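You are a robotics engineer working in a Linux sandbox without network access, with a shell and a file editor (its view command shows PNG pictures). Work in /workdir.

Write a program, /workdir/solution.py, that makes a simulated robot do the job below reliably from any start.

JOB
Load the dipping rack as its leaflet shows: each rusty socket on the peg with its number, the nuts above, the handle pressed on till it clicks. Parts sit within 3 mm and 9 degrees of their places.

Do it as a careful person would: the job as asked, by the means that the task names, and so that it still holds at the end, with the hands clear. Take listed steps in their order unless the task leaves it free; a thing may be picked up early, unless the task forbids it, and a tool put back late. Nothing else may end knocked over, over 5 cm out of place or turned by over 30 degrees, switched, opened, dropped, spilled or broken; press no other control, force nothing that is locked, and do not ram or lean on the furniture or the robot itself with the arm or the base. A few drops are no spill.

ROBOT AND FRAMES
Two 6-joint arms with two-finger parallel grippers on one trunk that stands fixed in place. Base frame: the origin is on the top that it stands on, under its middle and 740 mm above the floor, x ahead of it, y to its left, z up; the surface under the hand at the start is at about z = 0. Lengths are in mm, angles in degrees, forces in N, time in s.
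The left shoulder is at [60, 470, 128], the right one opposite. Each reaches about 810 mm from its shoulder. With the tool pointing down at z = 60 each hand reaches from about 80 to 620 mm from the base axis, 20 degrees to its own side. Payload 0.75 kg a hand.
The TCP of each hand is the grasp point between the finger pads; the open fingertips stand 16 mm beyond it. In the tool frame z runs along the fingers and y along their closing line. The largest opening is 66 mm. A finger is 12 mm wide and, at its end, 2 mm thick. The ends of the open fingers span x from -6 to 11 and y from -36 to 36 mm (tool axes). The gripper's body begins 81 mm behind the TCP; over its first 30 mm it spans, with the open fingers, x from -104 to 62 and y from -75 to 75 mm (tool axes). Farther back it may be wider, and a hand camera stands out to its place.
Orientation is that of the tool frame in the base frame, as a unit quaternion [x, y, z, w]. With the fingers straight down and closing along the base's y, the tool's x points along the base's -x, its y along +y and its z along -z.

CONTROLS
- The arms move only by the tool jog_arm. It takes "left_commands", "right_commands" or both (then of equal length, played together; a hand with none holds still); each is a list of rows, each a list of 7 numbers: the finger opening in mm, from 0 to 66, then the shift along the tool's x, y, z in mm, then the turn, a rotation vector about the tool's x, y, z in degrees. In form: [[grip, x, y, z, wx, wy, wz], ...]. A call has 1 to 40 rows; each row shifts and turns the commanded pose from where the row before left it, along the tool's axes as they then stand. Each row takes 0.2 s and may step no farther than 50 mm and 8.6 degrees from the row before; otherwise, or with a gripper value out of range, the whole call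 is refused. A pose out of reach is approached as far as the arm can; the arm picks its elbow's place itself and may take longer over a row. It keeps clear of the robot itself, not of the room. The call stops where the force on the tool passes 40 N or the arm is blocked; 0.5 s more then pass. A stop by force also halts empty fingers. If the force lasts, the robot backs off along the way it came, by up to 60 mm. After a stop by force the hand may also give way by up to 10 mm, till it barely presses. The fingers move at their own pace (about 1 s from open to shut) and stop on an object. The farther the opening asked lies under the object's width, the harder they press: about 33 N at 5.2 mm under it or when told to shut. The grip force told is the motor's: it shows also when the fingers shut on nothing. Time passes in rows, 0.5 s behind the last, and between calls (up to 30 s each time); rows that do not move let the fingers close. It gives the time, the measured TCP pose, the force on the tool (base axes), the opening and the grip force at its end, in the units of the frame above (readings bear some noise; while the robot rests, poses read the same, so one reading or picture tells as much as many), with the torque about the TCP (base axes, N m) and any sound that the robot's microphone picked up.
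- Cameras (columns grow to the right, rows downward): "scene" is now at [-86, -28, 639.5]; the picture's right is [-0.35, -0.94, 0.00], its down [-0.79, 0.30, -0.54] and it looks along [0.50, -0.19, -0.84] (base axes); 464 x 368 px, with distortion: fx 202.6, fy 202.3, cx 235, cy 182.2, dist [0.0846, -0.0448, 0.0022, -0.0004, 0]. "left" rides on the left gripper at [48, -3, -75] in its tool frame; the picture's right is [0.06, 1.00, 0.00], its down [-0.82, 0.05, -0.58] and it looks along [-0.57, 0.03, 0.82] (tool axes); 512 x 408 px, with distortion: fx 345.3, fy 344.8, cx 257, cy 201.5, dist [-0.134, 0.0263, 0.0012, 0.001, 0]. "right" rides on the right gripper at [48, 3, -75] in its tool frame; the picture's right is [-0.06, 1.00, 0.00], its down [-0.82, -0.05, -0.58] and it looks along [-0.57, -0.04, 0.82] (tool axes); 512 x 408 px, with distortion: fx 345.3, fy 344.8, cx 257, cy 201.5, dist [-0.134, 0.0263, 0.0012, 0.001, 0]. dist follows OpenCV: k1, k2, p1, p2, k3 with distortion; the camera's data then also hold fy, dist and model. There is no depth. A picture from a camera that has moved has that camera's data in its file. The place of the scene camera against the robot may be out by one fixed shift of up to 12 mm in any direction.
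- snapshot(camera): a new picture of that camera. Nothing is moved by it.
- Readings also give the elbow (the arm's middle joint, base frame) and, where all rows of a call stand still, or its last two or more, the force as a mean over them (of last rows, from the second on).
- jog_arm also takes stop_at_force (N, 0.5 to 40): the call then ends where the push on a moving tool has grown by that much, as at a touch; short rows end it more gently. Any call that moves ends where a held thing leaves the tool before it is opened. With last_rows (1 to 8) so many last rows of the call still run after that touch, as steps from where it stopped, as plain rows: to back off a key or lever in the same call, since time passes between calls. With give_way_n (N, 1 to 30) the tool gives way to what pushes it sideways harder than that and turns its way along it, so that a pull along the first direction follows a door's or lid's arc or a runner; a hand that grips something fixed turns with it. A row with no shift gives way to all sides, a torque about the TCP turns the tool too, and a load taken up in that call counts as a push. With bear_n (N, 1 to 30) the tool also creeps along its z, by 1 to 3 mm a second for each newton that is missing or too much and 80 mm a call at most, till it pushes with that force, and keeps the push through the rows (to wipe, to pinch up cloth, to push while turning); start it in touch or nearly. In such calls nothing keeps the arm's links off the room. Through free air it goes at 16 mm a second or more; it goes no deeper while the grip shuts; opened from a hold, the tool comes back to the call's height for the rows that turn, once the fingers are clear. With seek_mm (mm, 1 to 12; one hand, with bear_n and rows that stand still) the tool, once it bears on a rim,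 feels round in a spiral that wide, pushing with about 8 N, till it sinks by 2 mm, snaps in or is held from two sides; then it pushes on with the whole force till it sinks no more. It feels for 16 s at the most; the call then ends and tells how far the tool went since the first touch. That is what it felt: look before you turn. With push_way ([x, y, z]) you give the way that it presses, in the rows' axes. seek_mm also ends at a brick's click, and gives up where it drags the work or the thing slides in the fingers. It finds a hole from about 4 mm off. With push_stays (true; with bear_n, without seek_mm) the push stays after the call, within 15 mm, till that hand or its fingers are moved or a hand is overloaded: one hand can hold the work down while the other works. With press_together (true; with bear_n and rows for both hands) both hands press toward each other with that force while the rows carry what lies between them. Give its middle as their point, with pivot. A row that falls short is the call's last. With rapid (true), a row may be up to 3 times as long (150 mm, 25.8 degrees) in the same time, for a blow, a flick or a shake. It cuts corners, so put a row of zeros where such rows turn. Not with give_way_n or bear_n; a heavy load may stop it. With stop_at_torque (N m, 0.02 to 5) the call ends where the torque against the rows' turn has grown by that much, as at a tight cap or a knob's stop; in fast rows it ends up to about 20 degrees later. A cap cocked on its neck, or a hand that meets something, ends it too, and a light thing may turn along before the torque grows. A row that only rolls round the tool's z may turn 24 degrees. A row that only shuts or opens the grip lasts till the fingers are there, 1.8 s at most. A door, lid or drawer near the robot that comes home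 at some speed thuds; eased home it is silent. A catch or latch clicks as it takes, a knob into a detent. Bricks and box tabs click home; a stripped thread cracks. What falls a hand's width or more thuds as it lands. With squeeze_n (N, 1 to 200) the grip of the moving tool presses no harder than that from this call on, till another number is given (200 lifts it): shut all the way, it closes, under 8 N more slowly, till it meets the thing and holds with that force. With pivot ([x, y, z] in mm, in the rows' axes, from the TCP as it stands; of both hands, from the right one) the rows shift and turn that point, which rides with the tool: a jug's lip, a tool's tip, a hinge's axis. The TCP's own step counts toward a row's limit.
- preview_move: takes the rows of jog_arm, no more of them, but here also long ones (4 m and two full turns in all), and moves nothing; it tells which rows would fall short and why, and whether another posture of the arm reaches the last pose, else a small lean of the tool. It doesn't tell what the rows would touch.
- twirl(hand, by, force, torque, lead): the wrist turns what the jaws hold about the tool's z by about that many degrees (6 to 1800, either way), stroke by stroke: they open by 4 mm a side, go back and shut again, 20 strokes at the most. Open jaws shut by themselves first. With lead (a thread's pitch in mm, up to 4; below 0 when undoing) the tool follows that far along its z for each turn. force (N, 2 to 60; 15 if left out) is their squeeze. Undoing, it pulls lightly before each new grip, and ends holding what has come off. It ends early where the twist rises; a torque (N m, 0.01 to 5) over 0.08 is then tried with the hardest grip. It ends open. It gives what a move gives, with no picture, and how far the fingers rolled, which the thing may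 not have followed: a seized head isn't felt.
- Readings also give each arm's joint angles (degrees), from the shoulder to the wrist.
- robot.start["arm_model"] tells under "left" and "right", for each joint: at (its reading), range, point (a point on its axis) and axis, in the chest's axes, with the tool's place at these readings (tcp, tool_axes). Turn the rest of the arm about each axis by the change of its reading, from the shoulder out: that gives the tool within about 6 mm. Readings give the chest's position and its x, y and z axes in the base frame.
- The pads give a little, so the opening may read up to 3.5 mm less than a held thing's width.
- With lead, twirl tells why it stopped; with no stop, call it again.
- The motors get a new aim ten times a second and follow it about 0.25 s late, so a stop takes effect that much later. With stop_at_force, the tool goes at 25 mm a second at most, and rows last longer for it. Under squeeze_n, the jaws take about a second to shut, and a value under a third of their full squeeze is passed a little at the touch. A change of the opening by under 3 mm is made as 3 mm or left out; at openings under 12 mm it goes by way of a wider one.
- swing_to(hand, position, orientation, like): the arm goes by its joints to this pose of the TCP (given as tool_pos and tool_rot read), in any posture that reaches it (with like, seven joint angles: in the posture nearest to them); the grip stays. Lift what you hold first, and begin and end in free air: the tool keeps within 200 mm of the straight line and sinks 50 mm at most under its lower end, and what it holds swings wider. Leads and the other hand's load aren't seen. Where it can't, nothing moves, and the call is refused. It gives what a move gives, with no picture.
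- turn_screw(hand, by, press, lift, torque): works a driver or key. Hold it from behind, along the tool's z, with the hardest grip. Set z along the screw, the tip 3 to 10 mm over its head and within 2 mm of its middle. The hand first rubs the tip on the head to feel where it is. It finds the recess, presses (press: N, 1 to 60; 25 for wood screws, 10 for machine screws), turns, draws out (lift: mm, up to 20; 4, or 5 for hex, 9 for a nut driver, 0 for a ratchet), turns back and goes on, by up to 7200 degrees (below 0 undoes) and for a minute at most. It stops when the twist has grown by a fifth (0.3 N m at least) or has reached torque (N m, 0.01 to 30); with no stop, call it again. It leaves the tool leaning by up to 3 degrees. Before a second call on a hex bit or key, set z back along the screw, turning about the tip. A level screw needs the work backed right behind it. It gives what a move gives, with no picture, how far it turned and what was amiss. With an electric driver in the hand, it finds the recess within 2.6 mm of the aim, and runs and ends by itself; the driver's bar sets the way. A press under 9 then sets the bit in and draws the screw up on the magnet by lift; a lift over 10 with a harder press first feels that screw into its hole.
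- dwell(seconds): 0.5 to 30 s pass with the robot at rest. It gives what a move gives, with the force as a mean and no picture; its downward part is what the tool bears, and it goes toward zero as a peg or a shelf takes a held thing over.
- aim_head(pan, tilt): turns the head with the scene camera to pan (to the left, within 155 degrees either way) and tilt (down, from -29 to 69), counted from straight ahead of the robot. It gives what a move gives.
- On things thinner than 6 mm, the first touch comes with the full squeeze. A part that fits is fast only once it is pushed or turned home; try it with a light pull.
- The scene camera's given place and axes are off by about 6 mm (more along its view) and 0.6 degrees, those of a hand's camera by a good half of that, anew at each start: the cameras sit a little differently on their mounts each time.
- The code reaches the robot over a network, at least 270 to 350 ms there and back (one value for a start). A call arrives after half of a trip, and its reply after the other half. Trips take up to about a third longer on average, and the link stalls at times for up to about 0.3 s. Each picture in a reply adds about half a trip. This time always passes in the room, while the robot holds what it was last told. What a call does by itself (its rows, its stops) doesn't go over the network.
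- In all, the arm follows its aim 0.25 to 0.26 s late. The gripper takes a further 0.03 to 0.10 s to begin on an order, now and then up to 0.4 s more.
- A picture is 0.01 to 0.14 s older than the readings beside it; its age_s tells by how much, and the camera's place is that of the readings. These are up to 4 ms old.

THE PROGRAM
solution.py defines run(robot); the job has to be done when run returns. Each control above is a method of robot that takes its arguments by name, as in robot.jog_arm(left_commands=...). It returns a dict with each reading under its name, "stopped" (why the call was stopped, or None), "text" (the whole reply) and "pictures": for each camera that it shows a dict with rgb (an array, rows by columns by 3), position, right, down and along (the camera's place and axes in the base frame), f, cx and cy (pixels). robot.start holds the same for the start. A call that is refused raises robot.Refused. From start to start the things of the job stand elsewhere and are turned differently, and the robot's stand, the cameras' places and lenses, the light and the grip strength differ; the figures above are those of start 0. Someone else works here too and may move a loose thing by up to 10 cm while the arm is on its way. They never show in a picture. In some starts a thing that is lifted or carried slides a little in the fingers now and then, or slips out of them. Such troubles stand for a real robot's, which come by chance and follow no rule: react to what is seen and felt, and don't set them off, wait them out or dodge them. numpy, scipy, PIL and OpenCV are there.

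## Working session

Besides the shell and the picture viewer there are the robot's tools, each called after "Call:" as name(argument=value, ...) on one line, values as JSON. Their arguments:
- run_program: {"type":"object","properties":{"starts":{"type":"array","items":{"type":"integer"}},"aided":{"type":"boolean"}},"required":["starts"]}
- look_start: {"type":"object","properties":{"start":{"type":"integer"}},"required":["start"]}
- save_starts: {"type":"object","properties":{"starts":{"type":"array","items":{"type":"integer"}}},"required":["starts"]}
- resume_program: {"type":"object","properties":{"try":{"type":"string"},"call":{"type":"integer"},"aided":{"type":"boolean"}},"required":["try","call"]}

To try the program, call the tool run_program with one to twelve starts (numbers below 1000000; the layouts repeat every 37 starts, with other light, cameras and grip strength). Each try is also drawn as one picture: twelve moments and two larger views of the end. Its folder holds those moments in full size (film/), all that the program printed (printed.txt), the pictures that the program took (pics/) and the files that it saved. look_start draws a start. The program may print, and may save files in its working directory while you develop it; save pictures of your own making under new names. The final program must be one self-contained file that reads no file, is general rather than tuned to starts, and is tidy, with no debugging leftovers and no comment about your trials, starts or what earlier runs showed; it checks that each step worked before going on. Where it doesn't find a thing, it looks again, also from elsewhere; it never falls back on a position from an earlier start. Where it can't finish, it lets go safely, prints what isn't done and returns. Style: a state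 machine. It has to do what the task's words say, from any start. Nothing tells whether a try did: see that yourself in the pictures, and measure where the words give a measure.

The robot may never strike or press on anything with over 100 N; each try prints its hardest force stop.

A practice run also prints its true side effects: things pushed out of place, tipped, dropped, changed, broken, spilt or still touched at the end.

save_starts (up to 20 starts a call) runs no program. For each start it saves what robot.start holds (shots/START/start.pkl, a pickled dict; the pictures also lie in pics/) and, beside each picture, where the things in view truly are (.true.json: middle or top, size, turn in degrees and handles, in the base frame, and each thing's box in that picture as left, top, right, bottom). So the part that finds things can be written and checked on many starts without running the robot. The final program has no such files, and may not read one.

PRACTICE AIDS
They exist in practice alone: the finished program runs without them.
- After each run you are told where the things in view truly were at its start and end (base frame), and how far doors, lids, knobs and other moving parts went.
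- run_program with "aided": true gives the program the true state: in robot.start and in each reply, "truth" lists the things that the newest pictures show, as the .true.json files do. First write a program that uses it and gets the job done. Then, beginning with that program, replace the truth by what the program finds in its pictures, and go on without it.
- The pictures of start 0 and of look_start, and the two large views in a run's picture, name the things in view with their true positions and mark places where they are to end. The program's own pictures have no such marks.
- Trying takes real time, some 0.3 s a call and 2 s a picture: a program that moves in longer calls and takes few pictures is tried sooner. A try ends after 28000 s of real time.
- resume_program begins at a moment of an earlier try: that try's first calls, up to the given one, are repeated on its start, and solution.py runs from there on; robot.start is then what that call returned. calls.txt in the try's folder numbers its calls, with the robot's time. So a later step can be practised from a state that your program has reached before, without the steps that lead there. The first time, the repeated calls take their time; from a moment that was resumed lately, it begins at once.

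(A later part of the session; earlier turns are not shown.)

Call:
run_program(starts=[16,17,18,19,20,21,22,23,24,12,14,15])

```text
start 16: the program ran to its end; ended at 1460 s after 1873 calls; force stops 0; side effects: none; picture: runs/021_start16/film.png
truly, at the start (base frame, mm): rusty size twelve socket middle [354.0, 93.0, 13.0], turned -117.0 degrees; rusty size fourteen socket middle [412.0, 142.0, 14.0], turned 30.0 degrees; rusty size seventeen socket middle [491.0, -1.0, 15.0], turned -116.0 degrees; rusty size nineteen socket middle [160.0, -50.0, 16.0], turned 154.0 degrees; rusty size twenty-two socket middle [281.0, 139.0, 17.0], turned -39.0 degrees; rusty size twenty-four socket middle [309.0, 27.0, 18.0], turned 6.0 degrees; long grey tube middle [444.0, -157.0, 22.0], turned 43.0 degrees; blue peg deck middle [496.0, -384.0, 13.0], turned 16.0 degrees; big rusty nut middle [359.0, -230.0, 7.0], turned -21.0 degrees; big rusty nut middle [182.0, -208.0, 7.0], turned -99.0 degrees; big rusty nut middle [209.0, -404.0, 7.0], turned 125.0 degrees; big rusty nut middle [48.0, -188.0, 7.0], turned -100.0 degrees; big rusty nut middle [154.0, -317.0, 7.0], turned 131.0 degrees; big rusty nut middle [445.0, -95.0, 7.0], turned 38.0 degrees; short black collar middle [468.0, 158.0, 7.0], turned -88.0 degrees; orange lifting handle middle [427.0, 72.0, 12.0], turned -112.0 degrees
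truly, at the end (base frame, mm): rusty size twelve socket middle [320.0, -52.0, 24.0], turned 90.0 degrees; rusty size fourteen socket middle [279.0, -76.0, 25.0], turned -120.0 degrees; rusty size seventeen socket middle [278.0, -124.0, 26.0], turned -149.0 degrees; rusty size nineteen socket middle [320.0, -148.0, 27.0], turned 179.0 degrees; rusty size twenty-two socket middle [362.0, -124.0, 28.0], turned 60.0 degrees; rusty size twenty-four socket middle [361.0, -76.0, 29.0], turned 120.0 degrees; blue peg deck middle [320.0, -100.0, 68.0], turned 30.0 degrees; big rusty nut middle [516.0, -22.0, 7.0], turned 111.0 degrees; big rusty nut middle [182.0, -208.0, 7.0], turned -99.0 degrees; big rusty nut middle [209.0, -404.0, 7.0], turned 125.0 degrees; big rusty nut middle [48.0, -188.0, 7.0], turned -100.0 degrees; big rusty nut middle [154.0, -317.0, 7.0], turned 131.0 degrees; big rusty nut middle [361.0, -76.0, 66.0], turned -150.0 degrees; short black collar middle [468.0, 158.0, 7.0], turned -88.0 degrees; orange lifting handle middle [427.0, 72.0, 12.0], turned -112.0 degrees; dipping rack leaflet middle [629.0, -40.0, 133.0], turned -90.0 degrees

start 17: the program ran to its end; ended at 3632 s after 6000 calls; force stops 1, the hardest at 40 N; side effects: none; picture: runs/021_start17/film.png
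truly, at the start (base frame, mm): rusty size twelve socket middle [459.0, -22.0, 13.0], turned 89.0 degrees; rusty size fourteen socket middle [464.0, -161.0, 14.0], turned -138.0 degrees; rusty size seventeen socket middle [178.0, 123.0, 15.0], turned -4.0 degrees; rusty size nineteen socket middle [226.0, 68.0, 16.0], turned 150.0 degrees; rusty size twenty-two socket middle [284.0, 175.0, 17.0], turned 145.0 degrees; rusty size twenty-four socket middle [464.0, -82.0, 18.0], turned 35.0 degrees; long grey tube middle [352.0, 108.0, 22.0], turned -37.0 degrees; blue peg deck middle [442.0, -281.0, 13.0], turned -89.0 degrees; big rusty nut middle [145.0, -52.0, 7.0], turned 154.0 degrees; big rusty nut middle [117.0, -235.0, 7.0], turned 137.0 degrees; big rusty nut middle [306.0, -430.0, 7.0], turned 156.0 degrees; big rusty nut middle [197.0, -211.0, 7.0], turned 119.0 degrees; big rusty nut middle [450.0, -448.0, 7.0], turned -160.0 degrees; big rusty nut middle [167.0, -334.0, 7.0], turned -174.0 degrees; short black collar middle [398.0, 69.0, 7.0], turned -74.0 degrees; orange lifting handle middle [302.0, -327.0, 12.0], turned -69.0 degrees
truly, at the end (base frame, mm): rusty size fourteen socket middle [277.0, -79.0, 25.0], turned 151.0 degrees; rusty size seventeen socket middle [278.0, -126.0, 26.0], turned -148.0 degrees; rusty size nineteen socket middle [320.0, -149.0, 27.0], turned -179.0 degrees; rusty size twenty-two socket middle [361.0, -124.0, 28.0], turned 151.0 degrees; blue peg deck middle [319.0, -101.0, 68.0], turned -87.0 degrees; big rusty nut middle [316.0, -53.0, 67.0], turned 35.0 degrees; big rusty nut middle [276.0, -79.0, 67.0], turned 34.0 degrees; big rusty nut middle [321.0, -149.0, 67.0], turned -86.0 degrees; big rusty nut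 middle [359.0, -74.0, 67.0], turned -89.0 degrees; big rusty nut middle [278.0, -127.0, 67.0], turned -146.0 degrees; short black collar middle [319.0, -101.0, 87.0], turned -150.0 degrees; orange lifting handle middle [319.0, -101.0, 111.0], turned 86.0 degrees; grey middle plate middle [405.0, 370.0, 16.0], turned -90.0 degrees; short silver collar middle [343.0, 440.0, 6.0], turned -90.0 degrees; wing nut middle [265.0, 359.0, 9.0], turned -90.0 degrees; wing nut middle [265.0, 427.0, 9.0], turned -90.0 degrees

start 18: the program ran to its end; ended at 1211 s after 1502 calls; force stops 0; side effects: none; picture: runs/021_start18/film.png
truly, at the start (base frame, mm): rusty size twelve socket middle [269.0, -231.0, 13.0], turned 112.0 degrees; rusty size fourteen socket middle [188.0, 239.0, 14.0], turned 96.0 degrees; rusty size seventeen socket middle [238.0, 242.0, 15.0], turned -65.0 degrees; rusty size nineteen socket middle [406.0, 34.0, 16.0], turned 60.0 degrees; rusty size twenty-two socket middle [117.0, -20.0, 17.0], turned -81.0 degrees; rusty size twenty-four socket middle [136.0, 77.0, 18.0], turned 117.0 degrees; long grey tube middle [423.0, 89.0, 22.0], turned 175.0 degrees; blue peg deck middle [371.0, -268.0, 13.0], turned -94.0 degrees; big rusty nut middle [109.0, -164.0, 7.0], turned 41.0 degrees; big rusty nut middle [458.0, -377.0, 7.0], turned 59.0 degrees; big rusty nut middle [73.0, -235.0, 7.0], turned -108.0 degrees; big rusty nut middle [411.0, -113.0, 7.0], turned 52.0 degrees; big rusty nut middle [233.0, -424.0, 7.0], turned -62.0 degrees; big rusty nut middle [218.0, -303.0, 7.0], turned -120.0 degrees; short black collar middle [210.0, 82.0, 7.0], turned 49.0 degrees; orange lifting handle middle [301.0, 138.0,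 12.0], turned -172.0 degrees
truly, at the end (base frame, mm): rusty size twelve socket middle [304.0, -147.0, 20.0], turned 81.0 degrees; rusty size fourteen socket middle [229.0, -76.0, 25.0], turned -30.0 degrees; rusty size seventeen socket middle [228.0, -124.0, 26.0], turned -150.0 degrees; rusty size nineteen socket middle [270.0, -148.0, 27.0], turned 90.0 degrees; rusty size twenty-two socket middle [312.0, -124.0, 28.0], turned -120.0 degrees; rusty size twenty-four socket middle [312.0, -76.0, 29.0], turned -60.0 degrees; long grey tube middle [270.0, -101.0, 33.0], turned 111.0 degrees; blue peg deck middle [371.0, -268.0, 13.0], turned -94.0 degrees; big rusty nut middle [109.0, -164.0, 7.0], turned 41.0 degrees; big rusty nut middle [458.0, -377.0, 7.0], turned 59.0 degrees; big rusty nut middle [73.0, -235.0, 7.0], turned -108.0 degrees; big rusty nut middle [411.0, -113.0, 7.0], turned 52.0 degrees; big rusty nut middle [233.0, -424.0, 7.0], turned -62.0 degrees; big rusty nut middle [218.0, -303.0, 7.0], turned -120.0 degrees; short black collar middle [210.0, 82.0, 7.0], turned 49.0 degrees; orange lifting handle middle [301.0, 138.0, 12.0], turned -172.0 degrees

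start 19: the program ran to its end; ended at 2340 s after 3109 calls; force stops 0; side effects: none; picture: runs/021_start19/film.png
truly, at the start (base frame, mm): rusty size twelve socket middle [250.0, 76.0, 13.0], turned -28.0 degrees; rusty size fourteen socket middle [313.0, 255.0, 14.0], turned -155.0 degrees; rusty size seventeen socket middle [477.0, 171.0, 15.0], turned 34.0 degrees; rusty size nineteen socket middle [297.0, 147.0, 16.0], turned -13.0 degrees; rusty size twenty-two socket middle [416.0, 234.0, 17.0], turned 35.0 degrees; rusty size twenty-four socket middle [142.0, 232.0, 18.0], turned 152.0 degrees; long grey tube middle [197.0, -2.0, 22.0], turned 173.0 degrees; blue peg deck middle [422.0, -274.0, 13.0], turned -8.0 degrees; big rusty nut middle [455.0, -38.0, 7.0], turned -57.0 degrees; big rusty nut middle [130.0, -177.0, 7.0], turned 163.0 degrees; big rusty nut middle [251.0, 18.0, 7.0], turned 159.0 degrees; big rusty nut middle [239.0, -441.0, 7.0], turned -68.0 degrees; big rusty nut middle [133.0, -242.0, 7.0], turned -47.0 degrees; big rusty nut middle [252.0, -232.0, 7.0], turned -144.0 degrees; short black collar middle [498.0, 35.0, 7.0], turned 7.0 degrees; orange lifting handle middle [433.0, 107.0, 12.0], turned 35.0 degrees
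truly, at the end (base frame, mm): rusty size twelve socket middle [320.0, -52.0, 24.0], turned -179.0 degrees; rusty size fourteen socket middle [279.0, -76.0, 25.0], turned 60.0 degrees; rusty size nineteen socket middle [320.0, -147.0, 27.0], turned 0.0 degrees; rusty size twenty-two socket middle [362.0, -123.0, 28.0], turned 60.0 degrees; blue peg deck middle [320.0, -100.0, 68.0], turned 29.0 degrees; big rusty nut middle [279.0, -74.0, 67.0], turned -152.0 degrees; big rusty nut middle [279.0, -123.0, 67.0], turned -151.0 degrees; big rusty nut middle [362.0, -76.0, 67.0], turned -105.0 degrees; big rusty nut middle [319.0, -147.0, 67.0], turned -31.0 degrees; big rusty nut middle [321.0, -51.0, 67.0], turned 89.0 degrees; orange lifting handle middle [320.0, -100.0, 111.0], turned -94.0 degrees; grey middle plate middle [405.0, 371.0, 16.0], turned -90.0 degrees; short silver collar middle [343.0, 440.0, 6.0], turned -90.0 degrees; wing nut middle [265.0, 359.0, 9.0], turned -90.0 degrees; batten rest middle [450.0, 383.0, 7.0], turned -90.0 degrees; wing nut middle [265.0, 427.0, 9.0], turned -90.0 degrees

start 20: the program ran to its end; ended at 2014 s after 1730 calls; force stops 0; side effects: none; picture: runs/021_start20/film.png
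truly, at the start (base frame, mm): rusty size twelve socket middle [427.0, -169.0, 13.0], turned -105.0 degrees; rusty size fourteen socket middle [237.0, 133.0, 14.0], turned 155.0 degrees; rusty size seventeen socket middle [338.0, 64.0, 15.0], turned 122.0 degrees; rusty size nineteen socket middle [291.0, 15.0, 16.0], turned -167.0 degrees; rusty size twenty-two socket middle [163.0, 178.0, 17.0], turned 43.0 degrees; rusty size twenty-four socket middle [260.0, 79.0, 18.0], turned 158.0 degrees; long grey tube middle [187.0, 64.0, 22.0], turned -57.0 degrees; blue peg deck middle [367.0, -328.0, 13.0], turned -104.0 degrees; big rusty nut middle [216.0, -274.0, 7.0], turned 73.0 degrees; big rusty nut middle [129.0, -214.0, 7.0], turned 82.0 degrees; big rusty nut middle [250.0, -454.0, 7.0], turned -144.0 degrees; big rusty nut middle [134.0, -346.0, 7.0], turned -12.0 degrees; big rusty nut middle [183.0, -350.0, 7.0], turned 77.0 degrees; big rusty nut middle [404.0, -477.0, 7.0], turned -172.0 degrees; short black collar middle [422.0, 3.0, 7.0], turned -33.0 degrees; orange lifting handle middle [354.0, -23.0, 12.0], turned 177.0 degrees
truly, at the end (base frame, mm): rusty size twelve socket middle [270.0, -102.0, 24.0], turned -180.0 degrees; rusty size fourteen socket middle [245.0, -143.0, 21.0], turned -157.0 degrees; rusty size seventeen socket middle [228.0, -174.0, 26.0], turned 31.0 degrees; rusty size nineteen socket middle [269.0, -198.0, 27.0], turned 180.0 degrees; rusty size twenty-two socket middle [312.0, -174.0, 28.0], turned 60.0 degrees; rusty size twenty-four socket middle [312.0, -126.0, 29.0], turned -60.0 degrees; long grey tube middle [270.0, -150.0, 33.0], turned -95.0 degrees; blue peg deck middle [270.0, -150.0, 68.0], turned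 -89.0 degrees; big rusty nut middle [311.0, -125.0, 67.0], turned -148.0 degrees; big rusty nut middle [268.0, -102.0, 67.0], turned -28.0 degrees; big rusty nut middle [270.0, -198.0, 67.0], turned -149.0 degrees; big rusty nut middle [228.0, -175.0, 67.0], turned -31.0 degrees; big rusty nut middle [229.0, -126.0, 67.0], turned 32.0 degrees; short black collar middle [270.0, -150.0, 87.0], turned 0.0 degrees; orange lifting handle middle [270.0, -150.0, 111.0], turned 90.0 degrees; grey middle plate middle [355.0, 320.0, 16.0], turned -90.0 degrees

start 21: the program ran to its end; ended at 2432 s after 2736 calls; force stops 0; side effects: none; picture: runs/021_start21/film.png
truly, at the start (base frame, mm): rusty size twelve socket middle [217.0, 72.0, 13.0], turned -14.0 degrees; rusty size fourteen socket middle [259.0, 55.0, 14.0], turned 22.0 degrees; rusty size seventeen socket middle [437.0, -47.0, 15.0], turned 48.0 degrees; rusty size nineteen socket middle [464.0, 132.0, 16.0], turned -102.0 degrees; rusty size twenty-two socket middle [166.0, -171.0, 17.0], turned 160.0 degrees; rusty size twenty-four socket middle [296.0, 270.0, 18.0], turned -122.0 degrees; long grey tube middle [367.0, 79.0, 22.0], turned -114.0 degrees; blue peg deck middle [327.0, -291.0, 13.0], turned 111.0 degrees; big rusty nut middle [109.0, -353.0, 7.0], turned -25.0 degrees; big rusty nut middle [319.0, -450.0, 7.0], turned -85.0 degrees; big rusty nut middle [264.0, -449.0, 7.0], turned 146.0 degrees; big rusty nut middle [193.0, -100.0, 7.0], turned -109.0 degrees; big rusty nut middle [444.0, -159.0, 7.0], turned -113.0 degrees; big rusty nut middle [109.0, -275.0, 7.0], turned 67.0 degrees; short black collar middle [111.0, -11.0, 7.0], turned 2.0 degrees; orange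 lifting handle middle [282.0, 120.0, 12.0], turned 106.0 degrees
truly, at the end (base frame, mm): rusty size fourteen socket middle [278.0, -76.0, 25.0], turned 60.0 degrees; rusty size seventeen socket middle [279.0, -124.0, 26.0], turned 29.0 degrees; rusty size nineteen socket middle [320.0, -148.0, 27.0], turned 179.0 degrees; rusty size twenty-two socket middle [361.0, -124.0, 28.0], turned -119.0 degrees; blue peg deck middle [320.0, -100.0, 68.0], turned 150.0 degrees; big rusty nut middle [278.0, -123.0, 67.0], turned -91.0 degrees; big rusty nut middle [320.0, -148.0, 67.0], turned 29.0 degrees; big rusty nut middle [361.0, -76.0, 67.0], turned 90.0 degrees; big rusty nut middle [320.0, -52.0, 67.0], turned 150.0 degrees; big rusty nut middle [278.0, -76.0, 67.0], turned -30.0 degrees; short black collar middle [320.0, -100.0, 87.0], turned -16.0 degrees; orange lifting handle middle [320.0, -100.0, 111.0], turned -91.0 degrees; grey middle plate middle [405.0, 370.0, 16.0], turned -90.0 degrees; short silver collar middle [343.0, 440.0, 6.0], turned -90.0 degrees; wing nut middle [265.0, 359.0, 9.0], turned -90.0 degrees; wing nut middle [265.0, 427.0, 9.0], turned -90.0 degrees

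start 22: the program did not end by itself; ended at 25804 s after 35674 calls; force stops 0; side effects: none; picture: runs/021_start22/film.png
truly, at the start (base frame, mm): rusty size twelve socket middle [378.0, 147.0, 13.0], turned -35.0 degrees; rusty size fourteen socket middle [332.0, 20.0, 14.0], turned 108.0 degrees; rusty size seventeen socket middle [230.0, 243.0, 15.0], turned 97.0 degrees; rusty size nineteen socket middle [333.0, 198.0, 16.0], turned -106.0 degrees; rusty size twenty-two socket middle [201.0, -158.0, 17.0], turned -177.0 degrees; rusty size twenty-four socket middle [460.0, -51.0, 18.0], turned -119.0 degrees; long grey tube middle [286.0, 80.0, 22.0], turned -140.0 degrees; blue peg deck middle [415.0, -283.0, 13.0], turned -96.0 degrees; big rusty nut middle [309.0, -331.0, 7.0], turned -95.0 degrees; big rusty nut middle [244.0, -369.0, 7.0], turned -111.0 degrees; big rusty nut middle [273.0, -272.0, 7.0], turned 144.0 degrees; big rusty nut middle [185.0, -100.0, 7.0], turned 165.0 degrees; big rusty nut middle [390.0, -422.0, 7.0], turned 64.0 degrees; big rusty nut middle [400.0, -474.0, 7.0], turned -129.0 degrees; short black collar middle [140.0, -32.0, 7.0], turned -25.0 degrees; orange lifting handle middle [480.0, 100.0, 12.0], turned 157.0 degrees
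truly, at the end (base frame, mm): rusty size twelve socket middle [84.0, -40.0, 13.0], turned -50.0 degrees; rusty size fourteen socket middle [279.0, -76.0, 25.0], turned 60.0 degrees; rusty size seventeen socket middle [278.0, -124.0, 26.0], turned -151.0 degrees; rusty size nineteen socket middle [320.0, -148.0, 27.0], turned -180.0 degrees; rusty size twenty-two socket middle [361.0, -124.0, 28.0], turned -120.0 degrees; rusty size twenty-four socket middle [362.0, -76.0, 29.0], turned 30.0 degrees; long grey tube middle [320.0, -100.0, 33.0], turned -177.0 degrees; blue peg deck middle [415.0, -283.0, 13.0], turned -96.0 degrees; big rusty nut middle [309.0, -331.0, 7.0], turned -95.0 degrees; big rusty nut middle [273.0, -272.0, 7.0], turned 144.0 degrees; big rusty nut middle [185.0, -100.0, 7.0], turned 165.0 degrees; big rusty nut middle [390.0, -422.0, 7.0], turned 64.0 degrees; big rusty nut middle [400.0, -474.0, 7.0], turned -129.0 degrees; short black collar middle [140.0, -32.0, 7.0], turned -25.0 degrees; orange lifting handle middle [480.0, 100.0, 12.0], turned 157.0 degrees; grey middle plate middle [405.0, 371.0, 16.0], turned -90.0 degrees

start 23: the program ran to its end; ended at 2628 s after 3375 calls; force stops 0; side effects: none; picture: runs/021_start23/film.png
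truly, at the start (base frame, mm): rusty size twelve socket middle [310.0, -341.0, 13.0], turned 70.0 degrees; rusty size fourteen socket middle [146.0, 164.0, 14.0], turned -8.0 degrees; rusty size seventeen socket middle [163.0, 10.0, 15.0], turned -135.0 degrees; rusty size nineteen socket middle [424.0, 110.0, 16.0], turned -80.0 degrees; rusty size twenty-two socket middle [305.0, 166.0, 17.0], turned 23.0 degrees; rusty size twenty-four socket middle [241.0, 106.0, 18.0], turned 163.0 degrees; long grey tube middle [199.0, -94.0, 22.0], turned 130.0 degrees; blue peg deck middle [435.0, -394.0, 13.0], turned 179.0 degrees; big rusty nut middle [308.0, -464.0, 7.0], turned 73.0 degrees; big rusty nut middle [78.0, -312.0, 7.0], turned 122.0 degrees; big rusty nut middle [298.0, -277.0, 7.0], turned -92.0 degrees; big rusty nut middle [142.0, -300.0, 7.0], turned 14.0 degrees; big rusty nut middle [459.0, -163.0, 7.0], turned 60.0 degrees; big rusty nut middle [190.0, -509.0, 7.0], turned -61.0 degrees; short black collar middle [346.0, 106.0, 7.0], turned -33.0 degrees; orange lifting handle middle [438.0, -14.0, 12.0], turned -134.0 degrees
truly, at the end (base frame, mm): rusty size fourteen socket middle [278.0, -126.0, 25.0], turned -120.0 degrees; rusty size seventeen socket middle [279.0, -173.0, 26.0], turned 120.0 degrees; rusty size nineteen socket middle [320.0, -198.0, 27.0], turned -90.0 degrees; rusty size twenty-two socket middle [362.0, -173.0, 28.0], turned 60.0 degrees; long grey tube middle [320.0, -150.0, 33.0], turned 97.0 degrees; blue peg deck middle [320.0, -150.0, 68.0], turned -148.0 degrees; big rusty nut middle [322.0, -198.0, 67.0], turned -148.0 degrees; big rusty nut middle [280.0, -175.0, 66.0], turned 92.0 degrees; big rusty nut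 middle [361.0, -124.0, 67.0], turned 31.0 degrees; big rusty nut middle [277.0, -127.0, 66.0], turned -90.0 degrees; big rusty nut middle [319.0, -102.0, 66.0], turned -28.0 degrees; big rusty nut middle [461.0, -337.0, 7.0], turned -47.0 degrees; orange lifting handle middle [320.0, -150.0, 111.0], turned -89.0 degrees; short silver collar middle [343.0, 390.0, 6.0], turned -90.0 degrees; grey middle plate middle [405.0, 320.0, 16.0], turned -90.0 degrees; short silver collar middle [343.0, 445.0, 6.0], turned -90.0 degrees

start 24: the program ran to its end; ended at 968 s after 961 calls; force stops 0; side effects: none; picture: runs/021_start24/film.png
truly, at the start (base frame, mm): rusty size twelve socket middle [490.0, -128.0, 13.0], turned 39.0 degrees; rusty size fourteen socket middle [378.0, 242.0, 14.0], turned -111.0 degrees; rusty size seventeen socket middle [160.0, 71.0, 15.0], turned -173.0 degrees; rusty size nineteen socket middle [174.0, 3.0, 16.0], turned -75.0 degrees; rusty size twenty-two socket middle [307.0, 124.0, 17.0], turned 75.0 degrees; rusty size twenty-four socket middle [376.0, 38.0, 18.0], turned -147.0 degrees; long grey tube middle [382.0, -261.0, 22.0], turned 159.0 degrees; blue peg deck middle [529.0, -378.0, 13.0], turned 171.0 degrees; big rusty nut middle [470.0, -196.0, 7.0], turned -68.0 degrees; big rusty nut middle [237.0, -257.0, 7.0], turned -18.0 degrees; big rusty nut middle [106.0, -94.0, 7.0], turned -154.0 degrees; big rusty nut middle [281.0, -420.0, 7.0], turned 108.0 degrees; big rusty nut middle [177.0, -376.0, 7.0], turned -178.0 degrees; big rusty nut middle [110.0, -171.0, 7.0], turned -123.0 degrees; short black collar middle [441.0, -35.0, 7.0], turned -175.0 degrees; orange lifting handle middle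 [301.0, 197.0, 12.0], turned 158.0 degrees
truly, at the end (base frame, mm): rusty size twelve socket middle [414.0, -216.0, 9.0], turned 148.0 degrees; rusty size fourteen socket middle [378.0, 242.0, 14.0], turned -111.0 degrees; rusty size seventeen socket middle [279.0, -124.0, 26.0], turned 120.0 degrees; rusty size nineteen socket middle [320.0, -148.0, 27.0], turned -90.0 degrees; rusty size twenty-two socket middle [362.0, -124.0, 28.0], turned 60.0 degrees; rusty size twenty-four socket middle [362.0, -76.0, 29.0], turned -60.0 degrees; long grey tube middle [320.0, -100.0, 33.0], turned -170.0 degrees; blue peg deck middle [529.0, -378.0, 13.0], turned 171.0 degrees; big rusty nut middle [470.0, -196.0, 7.0], turned -68.0 degrees; big rusty nut middle [237.0, -257.0, 7.0], turned -18.0 degrees; big rusty nut middle [106.0, -94.0, 7.0], turned -154.0 degrees; big rusty nut middle [281.0, -420.0, 7.0], turned 108.0 degrees; big rusty nut middle [177.0, -376.0, 7.0], turned -178.0 degrees; big rusty nut middle [110.0, -171.0, 7.0], turned -123.0 degrees; short black collar middle [441.0, -35.0, 7.0], turned -175.0 degrees; orange lifting handle middle [301.0, 197.0, 12.0], turned 158.0 degrees

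start 12: the program ran to its end; ended at 3527 s after 6353 calls; force stops 0; side effects: none; picture: runs/021_start12/film.png
truly, at the start (base frame, mm): rusty size twelve socket middle [360.0, 172.0, 13.0], turned -50.0 degrees; rusty size fourteen socket middle [136.0, -210.0, 14.0], turned 142.0 degrees; rusty size seventeen socket middle [379.0, 90.0, 15.0], turned 70.0 degrees; rusty size nineteen socket middle [297.0, 150.0, 16.0], turned -174.0 degrees; rusty size twenty-two socket middle [179.0, -7.0, 17.0], turned -118.0 degrees; rusty size twenty-four socket middle [490.0, 180.0, 18.0], turned -81.0 degrees; long grey tube middle [153.0, -65.0, 22.0], turned -54.0 degrees; blue peg deck middle [360.0, -304.0, 13.0], turned -93.0 degrees; big rusty nut middle [187.0, -155.0, 7.0], turned 110.0 degrees; big rusty nut middle [502.0, -430.0, 7.0], turned 70.0 degrees; big rusty nut middle [189.0, -418.0, 7.0], turned 81.0 degrees; big rusty nut middle [434.0, -129.0, 7.0], turned 165.0 degrees; big rusty nut middle [223.0, -246.0, 7.0], turned 62.0 degrees; big rusty nut middle [471.0, -194.0, 7.0], turned -50.0 degrees; short black collar middle [323.0, 225.0, 7.0], turned 19.0 degrees; orange lifting handle middle [476.0, -1.0, 12.0], turned -28.0 degrees
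truly, at the end (base frame, mm): rusty size twelve socket middle [320.0, -52.0, 24.0], turned -180.0 degrees; rusty size seventeen socket middle [278.0, -124.0, 26.0], turned -60.0 degrees; rusty size nineteen socket middle [320.0, -148.0, 27.0], turned -180.0 degrees; rusty size twenty-two socket middle [361.0, -124.0, 28.0], turned -30.0 degrees; blue peg deck middle [320.0, -100.0, 68.0], turned -88.0 degrees; big rusty nut middle [318.0, -51.0, 67.0], turned -28.0 degrees; big rusty nut middle [322.0, -147.0, 67.0], turned 92.0 degrees; big rusty nut middle [361.0, -74.0, 67.0], turned -88.0 degrees; big rusty nut middle [278.0, -77.0, 67.0], turned 32.0 degrees; big rusty nut middle [279.0, -125.0, 67.0], turned -29.0 degrees; short black collar middle [320.0, -100.0, 87.0], turned -56.0 degrees; orange lifting handle middle [320.0, -100.0, 111.0], turned 90.0 degrees; grey middle plate middle [405.0, 370.0, 16.0], turned -90.0 degrees; short silver collar middle [343.0, 440.0, 6.0], turned -90.0 degrees; wing nut middle [265.0, 359.0, 9.0], turned -90.0 degrees; wing nut middle [265.0, 427.0, 9.0], turned -90.0 degrees

start 14: the program ran to its end; ended at 1715 s after 2041 calls; force stops 0; side effects: none; picture: runs/021_start14/film.png
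truly, at the start (base frame, mm): rusty size twelve socket middle [192.0, 92.0, 13.0], turned 38.0 degrees; rusty size fourteen socket middle [168.0, 260.0, 14.0], turned 50.0 degrees; rusty size seventeen socket middle [217.0, 31.0, 15.0], turned -2.0 degrees; rusty size nineteen socket middle [389.0, 149.0, 16.0], turned 26.0 degrees; rusty size twenty-two socket middle [376.0, 48.0, 17.0], turned -61.0 degrees; rusty size twenty-four socket middle [251.0, 138.0, 18.0], turned -26.0 degrees; long grey tube middle [496.0, -45.0, 22.0], turned -10.0 degrees; blue peg deck middle [390.0, -321.0, 13.0], turned -97.0 degrees; big rusty nut middle [342.0, -464.0, 7.0], turned 136.0 degrees; big rusty nut middle [196.0, -85.0, 7.0], turned -12.0 degrees; big rusty nut middle [257.0, -248.0, 7.0], turned 115.0 degrees; big rusty nut middle [113.0, -348.0, 7.0], turned 9.0 degrees; big rusty nut middle [149.0, -265.0, 7.0], turned -8.0 degrees; big rusty nut middle [284.0, -305.0, 7.0], turned -5.0 degrees; short black collar middle [472.0, 29.0, 7.0], turned 78.0 degrees; orange lifting handle middle [135.0, -163.0, 12.0], turned -136.0 degrees
truly, at the end (base frame, mm): rusty size nineteen socket middle [320.0, -148.0, 27.0], turned 0.0 degrees; rusty size twenty-two socket middle [361.0, -124.0, 28.0], turned -30.0 degrees; blue peg deck middle [320.0, -100.0, 68.0], turned -89.0 degrees; big rusty nut middle [319.0, -52.0, 67.0], turned 31.0 degrees; big rusty nut middle [321.0, -148.0, 67.0], turned 31.0 degrees; big rusty nut middle [279.0, -125.0, 67.0], turned -149.0 degrees; big rusty nut middle [278.0, -77.0, 67.0], turned -29.0 degrees; short black collar middle [320.0, -100.0, 87.0], turned -145.0 degrees; orange lifting handle middle [320.0, -100.0, 111.0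], turned -90.0 degrees; grey middle plate middle [405.0, 370.0, 16.0], turned -90.0 degrees; short silver collar middle [343.0, 440.0, 6.0], turned -90.0 degrees; wing nut middle [265.0, 359.0, 9.0], turned -90.0 degrees; wing nut middle [265.0, 427.0, 9.0], turned -90.0 degrees; batten rest middle [450.0, 383.0, 7.0], turned -90.0 degrees; short silver collar middle [343.0, 495.0, 6.0], turned -90.0 degrees; red cover plate middle [495.0, 383.0, 17.0], turned -90.0 degrees

start 15: the program ran to its end; ended at 1662 s after 2235 calls; force stops 0; side effects: none; picture: runs/021_start15/film.png
truly, at the start (base frame, mm): rusty size twelve socket middle [438.0, 151.0, 13.0], turned -104.0 degrees; rusty size fourteen socket middle [498.0, 59.0, 14.0], turned -89.0 degrees; rusty size seventeen socket middle [429.0, 69.0, 15.0], turned 134.0 degrees; rusty size nineteen socket middle [114.0, 154.0, 16.0], turned 60.0 degrees; rusty size twenty-two socket middle [477.0, 204.0, 17.0], turned -10.0 degrees; rusty size twenty-four socket middle [133.0, -59.0, 18.0], turned 157.0 degrees; long grey tube middle [492.0, -105.0, 22.0], turned -23.0 degrees; blue peg deck middle [410.0, -306.0, 13.0], turned -93.0 degrees; big rusty nut middle [134.0, -247.0, 7.0], turned -157.0 degrees; big rusty nut middle [293.0, -292.0, 7.0], turned -137.0 degrees; big rusty nut middle [304.0, -363.0, 7.0], turned -122.0 degrees; big rusty nut middle [137.0, 47.0, 7.0], turned 54.0 degrees; big rusty nut middle [454.0, -425.0, 7.0], turned 77.0 degrees; big rusty nut middle [179.0, -465.0, 7.0], turned 5.0 degrees; short black collar middle [293.0, 227.0, 7.0], turned 39.0 degrees; orange lifting handle middle [288.0, 102.0, 12.0], turned -154.0 degrees
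truly, at the end (base frame, mm): rusty size twelve socket middle [320.0, -52.0, 24.0], turned 91.0 degrees; rusty size fourteen socket middle [278.0, -76.0, 25.0], turned 150.0 degrees; rusty size seventeen socket middle [278.0, -124.0, 26.0], turned 30.0 degrees; blue peg deck middle [320.0, -100.0, 68.0], turned -89.0 degrees; big rusty nut middle [278.0, -76.0, 66.0], turned 151.0 degrees; big rusty nut middle [361.0, -76.0, 67.0], turned 32.0 degrees; big rusty nut middle [278.0, -125.0, 66.0], turned -90.0 degrees; big rusty nut middle [319.0, -52.0, 66.0], turned -90.0 degrees; big rusty nut middle [321.0, -149.0, 67.0], turned -150.0 degrees; big rusty nut middle [179.0, -465.0, 7.0], turned 5.0 degrees; short black collar middle [293.0, 227.0, 7.0], turned 39.0 degrees; orange lifting handle middle [288.0, 102.0, 12.0], turned -154.0 degrees; grey middle plate middle [405.0, 371.0, 16.0], turned -90.0 degrees; short silver collar middle [343.0, 440.0, 6.0], turned -90.0 degrees; wing nut middle [265.0, 359.0, 9.0], turned -90.0 degrees; wing nut middle [265.0, 427.0, 9.0], turned -90.0 degrees
```

```bash
cd /workdir; for d in runs/021_*; do echo "$(basename $d) $(wc -l < $d/out.txt) $(tail -1 $d/out.txt | cut -c1-80) setbacks $(grep -c Setback $d/out.txt) inserts $(grep -c '== insert' $d/out.txt) misses $(grep -c -- '-> carry' $d/out.txt) leant $(grep -c LEANT $d/out.txt)"; done; df -h . | tail -1
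```

```text
021_start12 577 The rack is loaded. setbacks 3 inserts 24 misses 8 leant 0
021_start14 511 The rack is loaded. setbacks 5 inserts 17 misses 1 leant 0
021_start15 399 [2234] == recover nut t 1660.8 cpu 58 setbacks 7 inserts 13 misses 0 leant 0
021_start16 393 ValueError: slice step cannot be zero setbacks 10 inserts 9 misses 0 leant 0
021_start17 741 The rack is loaded. setbacks 16 inserts 22 misses 5 leant 0
021_start18 299 [1501] == recover socket 12 t 1207.3 cpu 60 setbacks 11 inserts 7 misses 1 leant 0
021_start19 640 The rack is loaded. setbacks 11 inserts 17 misses 1 leant 0
021_start20 600 The rack is loaded. setbacks 11 inserts 19 misses 1 leant 0
021_start21 662 The rack is loaded. setbacks 9 inserts 21 misses 4 leant 0
021_start22 289 [1366] == plan_shift socket 12 t 1099.0 cpu 48 setbacks 6 inserts 6 misses 0 leant 0
021_start23 671 The rack is loaded. setbacks 14 inserts 15 misses 1 leant 0
021_start24 244 [960] == recover socket 12 t 965.8 cpu 57 setbacks 11 inserts 9 misses 4 leant 0
/dev/vda        252G  3.7G   78G   5% /
```

```bash
cd /workdir
for n in 22 24 18 16; do d=runs/021_start$n; echo "#### $n"; grep -E "Setback|Traceback|Error|Not done|LEANT|DROP|STRAY|== (search|find_rack|plan_shift)|set_down (right|left)|  at " $d/out.txt | grep -v injected | tail -22 | cut -c1-130; done
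```

```text
#### 22
Setback: the socket 17 does not sit in its place
[731] == search socket 17 t 629.3 cpu 32
[737]   at [  83.7 -113.2   11.9] lean 90.1 hd 105.4
[737] == plan_shift socket 17 t 643.0 cpu 33
[739]    set_down right facing -195 tilt 42 lean 0 width 23.5
[790]   at [ 80.8 -59.7   0.3] lean 0.0 hd -28.7
[847]   at [328.5  19.3   0.5] lean 0.0 hd 107.8
Setback: the right arm stopped: stopped in row 8 (right hand): the held thing left the tool; the commanded pose is now the measure
[859] == search socket 14 t 769.1 cpu 36
[865]   at [326.7  15.8  -0. ] lean 0.0 hd 117.9
[897]   at [377.7 145.   -0.7] lean 0.0 hd -35.7
[897] == plan_shift socket 12 t 830.6 cpu 40
[1014]    set_down left facing -51 tilt 0 lean 0 width 17.6
[1158]   at [199.9 -42.5  -0.1] lean 0.0 hd 120.4
Setback: the right arm stopped: stopped in row 5 (right hand): the held thing left the tool; the commanded pose is now the measure
Setback: the socket 12 does not sit in its place
[1300] == search socket 12 t 1023.0 cpu 45
[1323]   at [170.8  72.6   9.5] lean 90.0 hd 125.3
[1323] == plan_shift socket 12 t 1049.4 cpu 47
[1328]    set_down right facing -10 tilt 40 lean 0 width 17.6
[1366]   at [ 81.2 -41.8  24.5] lean 180.0 hd -127.9
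[1366] == plan_shift socket 12 t 1099.0 cpu 48
#### 24
[873]   STRAY socket 14 [ 494. -127.   20.] 4 m 0.62 s 1.00 [ 499.7 -126.3   10.5] lean 1.4 hd -80.4
[873] == plan_shift socket 14 t 784.0 cpu 39
[873]    set_down right facing 40 tilt 0 lean 0 width 20.7
Setback: the socket 14 is not where it was
[902] == search socket 14 t 833.4 cpu 42
[912]   STRAY socket 14 [ 416. -217.   20.] 4 m 0.51 s 1.00 [ 418.8 -217.     8.8] lean 169.6 hd 55.3
[912] == plan_shift socket 14 t 854.9 cpu 45
[912]    set_down right facing -14 tilt 42 lean 90 width 24.6
Setback: the socket 14 is not where it was
Setback: the socket 14 is not where it was
[919] == search socket 12 t 877.6 cpu 49
[929]   STRAY socket 14 [ 414. -212.   20.] 4 m 0.53 s 1.00 [ 419.9 -217.8    7.7] lean 12.1 hd 114.7
[929] == plan_shift socket 14 t 898.9 cpu 52
[929]    set_down right facing 40 tilt 0 lean 0 width 25.3
Setback: the fingers did not close on the socket 14
Setback: the socket 14 is not where it was
[944] == search socket 12 t 927.9 cpu 54
[954]   STRAY socket 14 [ 418. -211.   20.] 4 m 0.53 s 1.00 [ 424.  -215.3    5.6] lean 168.8 hd 18.2
[954] == plan_shift socket 14 t 950.9 cpu 57
[954]    set_down right facing 72 tilt 42 lean 90 width 23.5
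Setback: the socket 14 is not where it was
Setback: the socket 14 is not where it was
#### 18
[932]   at [160.1 -60.4  -0.5] lean 0.1 hd 74.1
[1057]   at [193.7 234.2  -1.3] lean 0.0 hd 97.7
[1057] == plan_shift socket 14 t 843.3 cpu 41
[1159]    set_down left facing -67 tilt 0 lean 0 width 20.4
[1291]   at [158.1 -56.3  -0.3] lean 0.0 hd 91.7
[1434]   at [ 271.7 -233.9   -0.4] lean 0.0 hd 113.7
[1448]   DROP socket 12 at [ 287. -137.  169.] rack [ 272. -103.   11.] thud
Setback: the socket 12 does not sit in its place
[1461] == search socket 12 t 1106.9 cpu 49
[1471]   STRAY socket 12 [ 305. -152.   20.] 4 m 0.89 s 0.56 [ 305.7 -151.    18.9] lean 90.5 hd 137.4
[1471] == plan_shift socket 12 t 1133.8 cpu 52
Setback: the socket 12 cannot be taken where it is
Setback: the socket 12 is not where it was
[1476] == search socket 12 t 1146.7 cpu 52
[1486]   STRAY socket 12 [ 306. -152.   20.] 4 m 0.89 s 0.56 [ 305.9 -151.1   19.1] lean 90.5 hd 16.2
[1486] == plan_shift socket 12 t 1170.3 cpu 55
Setback: the socket 12 cannot be taken where it is
Setback: the socket 12 is not where it was
[1491] == search socket 12 t 1183.4 cpu 56
[1501]   STRAY socket 12 [ 306. -152.   20.] 4 m 0.88 s 0.55 [ 305.6 -151.1   18.8] lean 90.9 hd 142.2
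[1501] == plan_shift socket 12 t 1207.3 cpu 60
Setback: the socket 12 cannot be taken where it is
#### 16
[688]   at [485.7  -1.4  -0.6] lean 0.1 hd 64.7
[688] == plan_shift socket 17 t 673.1 cpu 43
[688]    set_down right facing 50 tilt 24 lean 0 width 23.6
[713]   at [ 401.9 -199.9   -0.8] lean 0.0 hd 89.5
[747]   at [408.3 140.5  -0.2] lean 0.0 hd 29.7
[747] == plan_shift socket 14 t 759.9 cpu 47
[853]    set_down left facing -45 tilt 0 lean 0 width 20.4
[991]   at [160.1 -58.2  -0.4] lean 0.0 hd -0.1
[1109]   DROP socket 14 at [160. -62.  28.] rack [ 315. -101.   11.] None
[1211]   at [159.3 -60.5  -0.3] lean 0.0 hd -13.8
[1338]   at [350.5  92.3  -0.2] lean 0.0 hd 62.2
[1338] == plan_shift socket 12 t 1060.7 cpu 57
[1460]    set_down left facing -58 tilt 0 lean 0 width 17.6
[1615]   at [158.  -58.2  -0.5] lean 0.0 hd 43.1
[1769]   at [ 490.5 -385.5   -2. ] lean 0.2 hd -14.4
[1806]   at [440.7 -95.2  -1.2] lean 0.0 hd 38.1
[1836]   at [ 354.2 -230.2   -1.2] lean 0.0 hd 38.7
[1850]   DROP nut at [327. -78. 150.] rack [ 315. -101.   11.] thud
Setback: the nut does not sit in its place
[1863] == search nut t 1436.3 cpu 67
Traceback (most recent call last):
ValueError: slice step cannot be zero
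```

```bash
cd /workdir; grep -c "held thing left" runs/021_*/out.txt | tr '\n' ' ' | sed 's/runs.021_//g; s/.out.txt//g'; echo; for n in 20 23 19 17; do d=runs/021_start$n; echo "#### $n"; grep -E "Setback|Traceback|Error|Not done|LEANT|DROP|STRAY|== (find_rack)" $d/out.txt | grep -v injected | cut -c1-120; done
```

```text
start12:0 start14:0 start15:0 start16:0 start17:0 start18:0 start19:2 start20:1 start21:2 start22:4 start23:5 start24:0 
#### 20
Setback: the hand did not get down to the tube
[639]   DROP socket 19 at [ 266. -198.   33.] rack [ 266. -150.   11.] None
[748]   DROP socket 14 at [ 221. -138.  126.] rack [ 265. -150.   11.] None
[773]   DROP socket 12 at [ 266. -101.   33.] rack [ 265. -151.   11.] None
[1152]   DROP nut at [ 265. -102.   68.] rack [ 265. -151.   11.] None
[1369]   DROP nut at [ 268. -203.  110.] rack [ 266. -151.   11.] thud
Setback: the nut does not sit in its place
[1459]   DROP nut at [ 307. -175.   98.] rack [ 265. -150.   11.] None
[1493]   DROP collar at [ 265. -151.   95.] rack [ 265. -150.   10.] None
[1558]   DROP handle at [159. -61.  31.] rack [ 265. -150.   11.] None
Setback: the right arm stopped: stopped in row 1 (right hand): the held thing left the tool; the commanded pose is now t
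#### 23
Setback: the left arm stopped: stopped in row 7 (left hand): the held thing left the tool; the commanded pose is now the
[1216]   STRAY socket 14 [153.  99.  20.] 4 m 0.94 s 1.00 [152.5  99.3  14.1] lean 0.2 hd -3.5
Setback: the right arm stopped: stopped in row 9 (right hand): the held thing left the tool; the commanded pose is now t
[1973]   DROP nut at [ 359. -126.   98.] rack [ 317. -149.   10.] None
[1995]   DROP nut at [ 451. -160.  120.] rack [ 316. -150.   11.] thud
Setback: the nut does not sit in its place
Setback: the right arm stopped: stopped in row 8 (right hand): the held thing left the tool; the commanded pose is now t
Setback: the right arm stopped: stopped in row 8 (right hand): the held thing left the tool; the commanded pose is now t
[2117]   DROP nut at [ 130. -309.   44.] rack [ 316. -150.   11.] None
[2438]   DROP nut at [ 480. -481.    4.] rack [ 317. -149.   10.] None
Setback: the right arm stopped: stopped in row 11 (right hand): the held thing left the tool; the commanded pose is now 
Setback: the fingers did not close on the nut
Setback: the fingers did not close on the nut
[2928]   DROP collar at [162. -60.   9.] rack [ 317. -150.   10.] None
[3268]   DROP handle at [162. -48.  70.] rack [ 317. -150.   10.] None
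#### 19
[508]   DROP socket 22 at [158. -60.  49.] rack [ 314. -100.   11.] None
[975]   DROP socket 19 at [186. -69. 160.] rack [ 315. -100.   11.] thud
Setback: the socket 19 does not sit in its place
[1326]   DROP socket 17 at [308.   2.  77.] rack [ 315. -101.   11.] None
Setback: the left arm stopped: stopped in row 8 (left hand): the held thing left the tool; the commanded pose is now the
[2257]   DROP nut at [354. -75.  87.] rack [ 314. -100.   11.] None
Setback: the nut is not where it was
Setback: the nut is not where it was
Setback: the right arm stopped: stopped in row 6 (right hand): the held thing left the tool; the commanded pose is now t
[2773]   DROP collar at [163. -58.  41.] rack [ 315. -100.   10.] None
[3001]   DROP handle at [159. -51.  63.] rack [ 315. -101.   11.] None
#### 17
[88]   STRAY tube [264. 423.  20.] 4 m 0.24 s 0.47 [201.1 439.1 142.1] lean 66.0 hd -29.8
[96]   STRAY tube [264. 357.  20.] 4 m 0.13 s 0.75 [209.5 370.6 115.7] lean 44.5 hd -124.6
[106]   STRAY tube [559. 466.  20.] 4 m 0.23 s 0.39 [617.8 457.1 139.6] lean 61.6 hd 114.5
[114]   STRAY tube [432. 379.  20.] 4 m 0.00 s 0.00 None
[122]   STRAY tube [406. 399.  20.] 4 m 0.00 s 0.00 None
[130]   STRAY tube [406. 344.  20.] 4 m 0.09 s 0.93 [411.2 407.6  18.8] lean 87.8 hd -22.3
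[140]   STRAY tube [348.  98.  20.] 4 m 0.88 s 1.00 [352.3 106.7  22.3] lean 0.6 hd 117.3
[457]   DROP tube at [200. -40.  32.] rack [ 320. -101.   11.] None
Setback: the socket 24 is not where it was
Setback: the socket 24 is not where it was
[635]   DROP socket 24 at [450. -58.  86.] rack [ 321. -102.   11.] None
Setback: the socket 24 does not sit in its place
[777]   DROP socket 22 at [ 77. -59.  62.] rack [ 320. -100.   11.] None
[906]   DROP socket 17 at [ 279. -125.   37.] rack [ 322. -102.   11.] None
[1206]   DROP nut at [ 216. -186.  160.] rack [ 319. -103.   10.] thud
Setback: the nut does not sit in its place
[1438]   DROP nut at [ 448. -426.   69.] rack [ 319. -102.   10.] None
Setback: the nut does not sit in its place
[1763]   DROP collar at [160. -59.  10.] rack [ 319. -104.    9.] None
[5790]   DROP handle at [ 434. -209.   74.] rack [ 319. -103.   11.] None
Setback: the hand did not get down to the handle
Setback: the right arm stopped: stopped in row 13 (right hand): the force on the tool passed its limit at 40 N (the read
Setback: the hand did not get down to the handle
```

```bash
cd /workdir; for n in 21 12 14 15; do d=runs/021_start$n; echo "#### $n"; grep -E "Setback|Traceback|Error|Not done|LEANT|DROP|STRAY|== (find_rack)" $d/out.txt | grep -v injected | cut -c1-120; done; echo 16; grep -E "Setback|DROP|STRAY" runs/021_start16/out.txt | grep -v injected | cut -c1-120;  echo 18; grep -E "Setback|DROP|STRAY" runs/021_start18/out.txt | grep -v injected | cut -c1-120 | head -9; echo 24; grep -E "parts|Setback|DROP|STRAY|== (inspect|search)|  at " runs/021_start24/out.txt | grep -v injected | cut -c1-260 | awk 'NR==1 || NR>10' | head -16
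```

```text
#### 21
[990]   DROP socket 14 at [268.   4.  72.] rack [ 323. -100.   10.] None
Setback: the socket 14 does not sit in its place
[1301]   DROP socket 12 at [291. -10.  91.] rack [323. -99.  11.] None
Setback: the socket 12 does not sit in its place
Setback: the right arm stopped: stopped in row 7 (right hand): the held thing left the tool; the commanded pose is now t
[2068]   DROP nut at [ 129. -284.   75.] rack [ 323. -100.   11.] None
Setback: the right arm stopped: stopped in row 6 (right hand): the held thing left the tool; the commanded pose is now t
[2388]   DROP collar at [ 324. -100.   84.] rack [323. -99.  11.] None
[2619]   DROP handle at [157. -57. 123.] rack [323. -99.  10.] None
#### 12
[2158]   DROP collar at [161. -60.   4.] rack [ 326. -103.    9.] None
[6157]   DROP handle at [ 455. -101.   64.] rack [ 326. -101.   11.] None
[6169]   STRAY handle [423. -86.  20.] 4 m 0.81 s 1.00 [424.5 -86.9  17. ] lean 179.8 hd -26.7
Setback: the handle is not where it was
[6206]   STRAY handle [ 400. -217.   20.] 4 m 0.88 s 1.00 [ 400.  -218.4   17.4] lean 179.7 hd -9.9
#### 14
Setback: the socket 24 is not where it was
Setback: the socket 24 is not where it was
Setback: the socket 24 is not where it was
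[1795]   DROP collar at [399. -11. 106.] rack [319. -99.  10.] None
[1893]   DROP handle at [140. -60.  62.] rack [317. -98.  11.] None
[1909]   STRAY handle [170. -33.  20.] 4 m 0.85 s 1.00 [171.6 -34.7  15.8] lean 179.8 hd -141.1
#### 15
Setback: the nut cannot be taken where it is
Setback: the nut cannot be taken where it is
Setback: the nut cannot be taken where it is
Setback: the nut cannot be taken where it is
Setback: the nut cannot be taken where it is
Setback: the nut cannot be taken where it is
Setback: the right arm stopped: it fell short
16
[87]   DROP tube at [ 437. -158.   63.] rack [ 315. -101.   11.] None
[149]   DROP socket 24 at [320.   7. 122.] rack [ 315. -101.   11.] thud
Setback: the socket 24 does not sit in its place
Setback: the socket 22 is not where it was
[388]   DROP socket 22 at [100. -41.  54.] rack [ 315. -101.   11.] None
Setback: the socket 22 is not where it was
Setback: the socket 22 is not where it was
[1109]   DROP socket 14 at [160. -62.  28.] rack [ 315. -101.   11.] None
[1850]   DROP nut at [327. -78. 150.] rack [ 315. -101.   11.] thud
Setback: the nut does not sit in its place
18
[449]   DROP socket 24 at [297. -28. 103.] rack [ 272. -104.   11.] None
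Setback: the socket 24 does not sit in its place
[560]   DROP socket 22 at [152. -25. 165.] rack [ 272. -104.   11.] thud
Setback: the socket 22 does not sit in its place
[1448]   DROP socket 12 at [ 287. -137.  169.] rack [ 272. -103.   11.] thud
Setback: the socket 12 does not sit in its place
[1471]   STRAY socket 12 [ 305. -152.   20.] 4 m 0.89 s 0.56 [ 305.7 -151.    18.9] lean 90.5 hd 137.4
Setback: the socket 12 cannot be taken where it is
Setback: the socket 12 is not where it was
24
[71]   parts 16 ['collar', 'deck', 'handle', 'nut', 'nut', 'nut', 'nut', 'nut', 'nut', 'socket 12', 'socket 12', 'socket 17', 'socket 19', 'socket 22', 'socket 24', 'tube']
[206] == inspect socket 24 t 215.2 cpu 20
Setback: the socket 24 is not where it was
[221] == search socket 24 t 298.2 cpu 20
[224] == inspect socket 24 t 302.9 cpu 22
Setback: the socket 24 is not where it was
[228] == search socket 24 t 311.0 cpu 22
[231] == inspect socket 24 t 314.9 cpu 24
[233]   at [180.5 -57.   -0.3] lean 0.0 hd 1.0
[277] == inspect socket 22 t 375.1 cpu 26
[280]   at [314.2 124.4  -0.6] lean 0.1 hd 74.9
[474] == inspect socket 22 t 381.9 cpu 29
[479]   at [160.7 -56.9  -0.1] lean 0.0 hd 59.9
[614] == inspect socket 19 t 592.3 cpu 32
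[617]   at [182.    2.9   0.4] lean 0.1 hd 105.0
[750] == inspect socket 17 t 688.3 cpu 35
```

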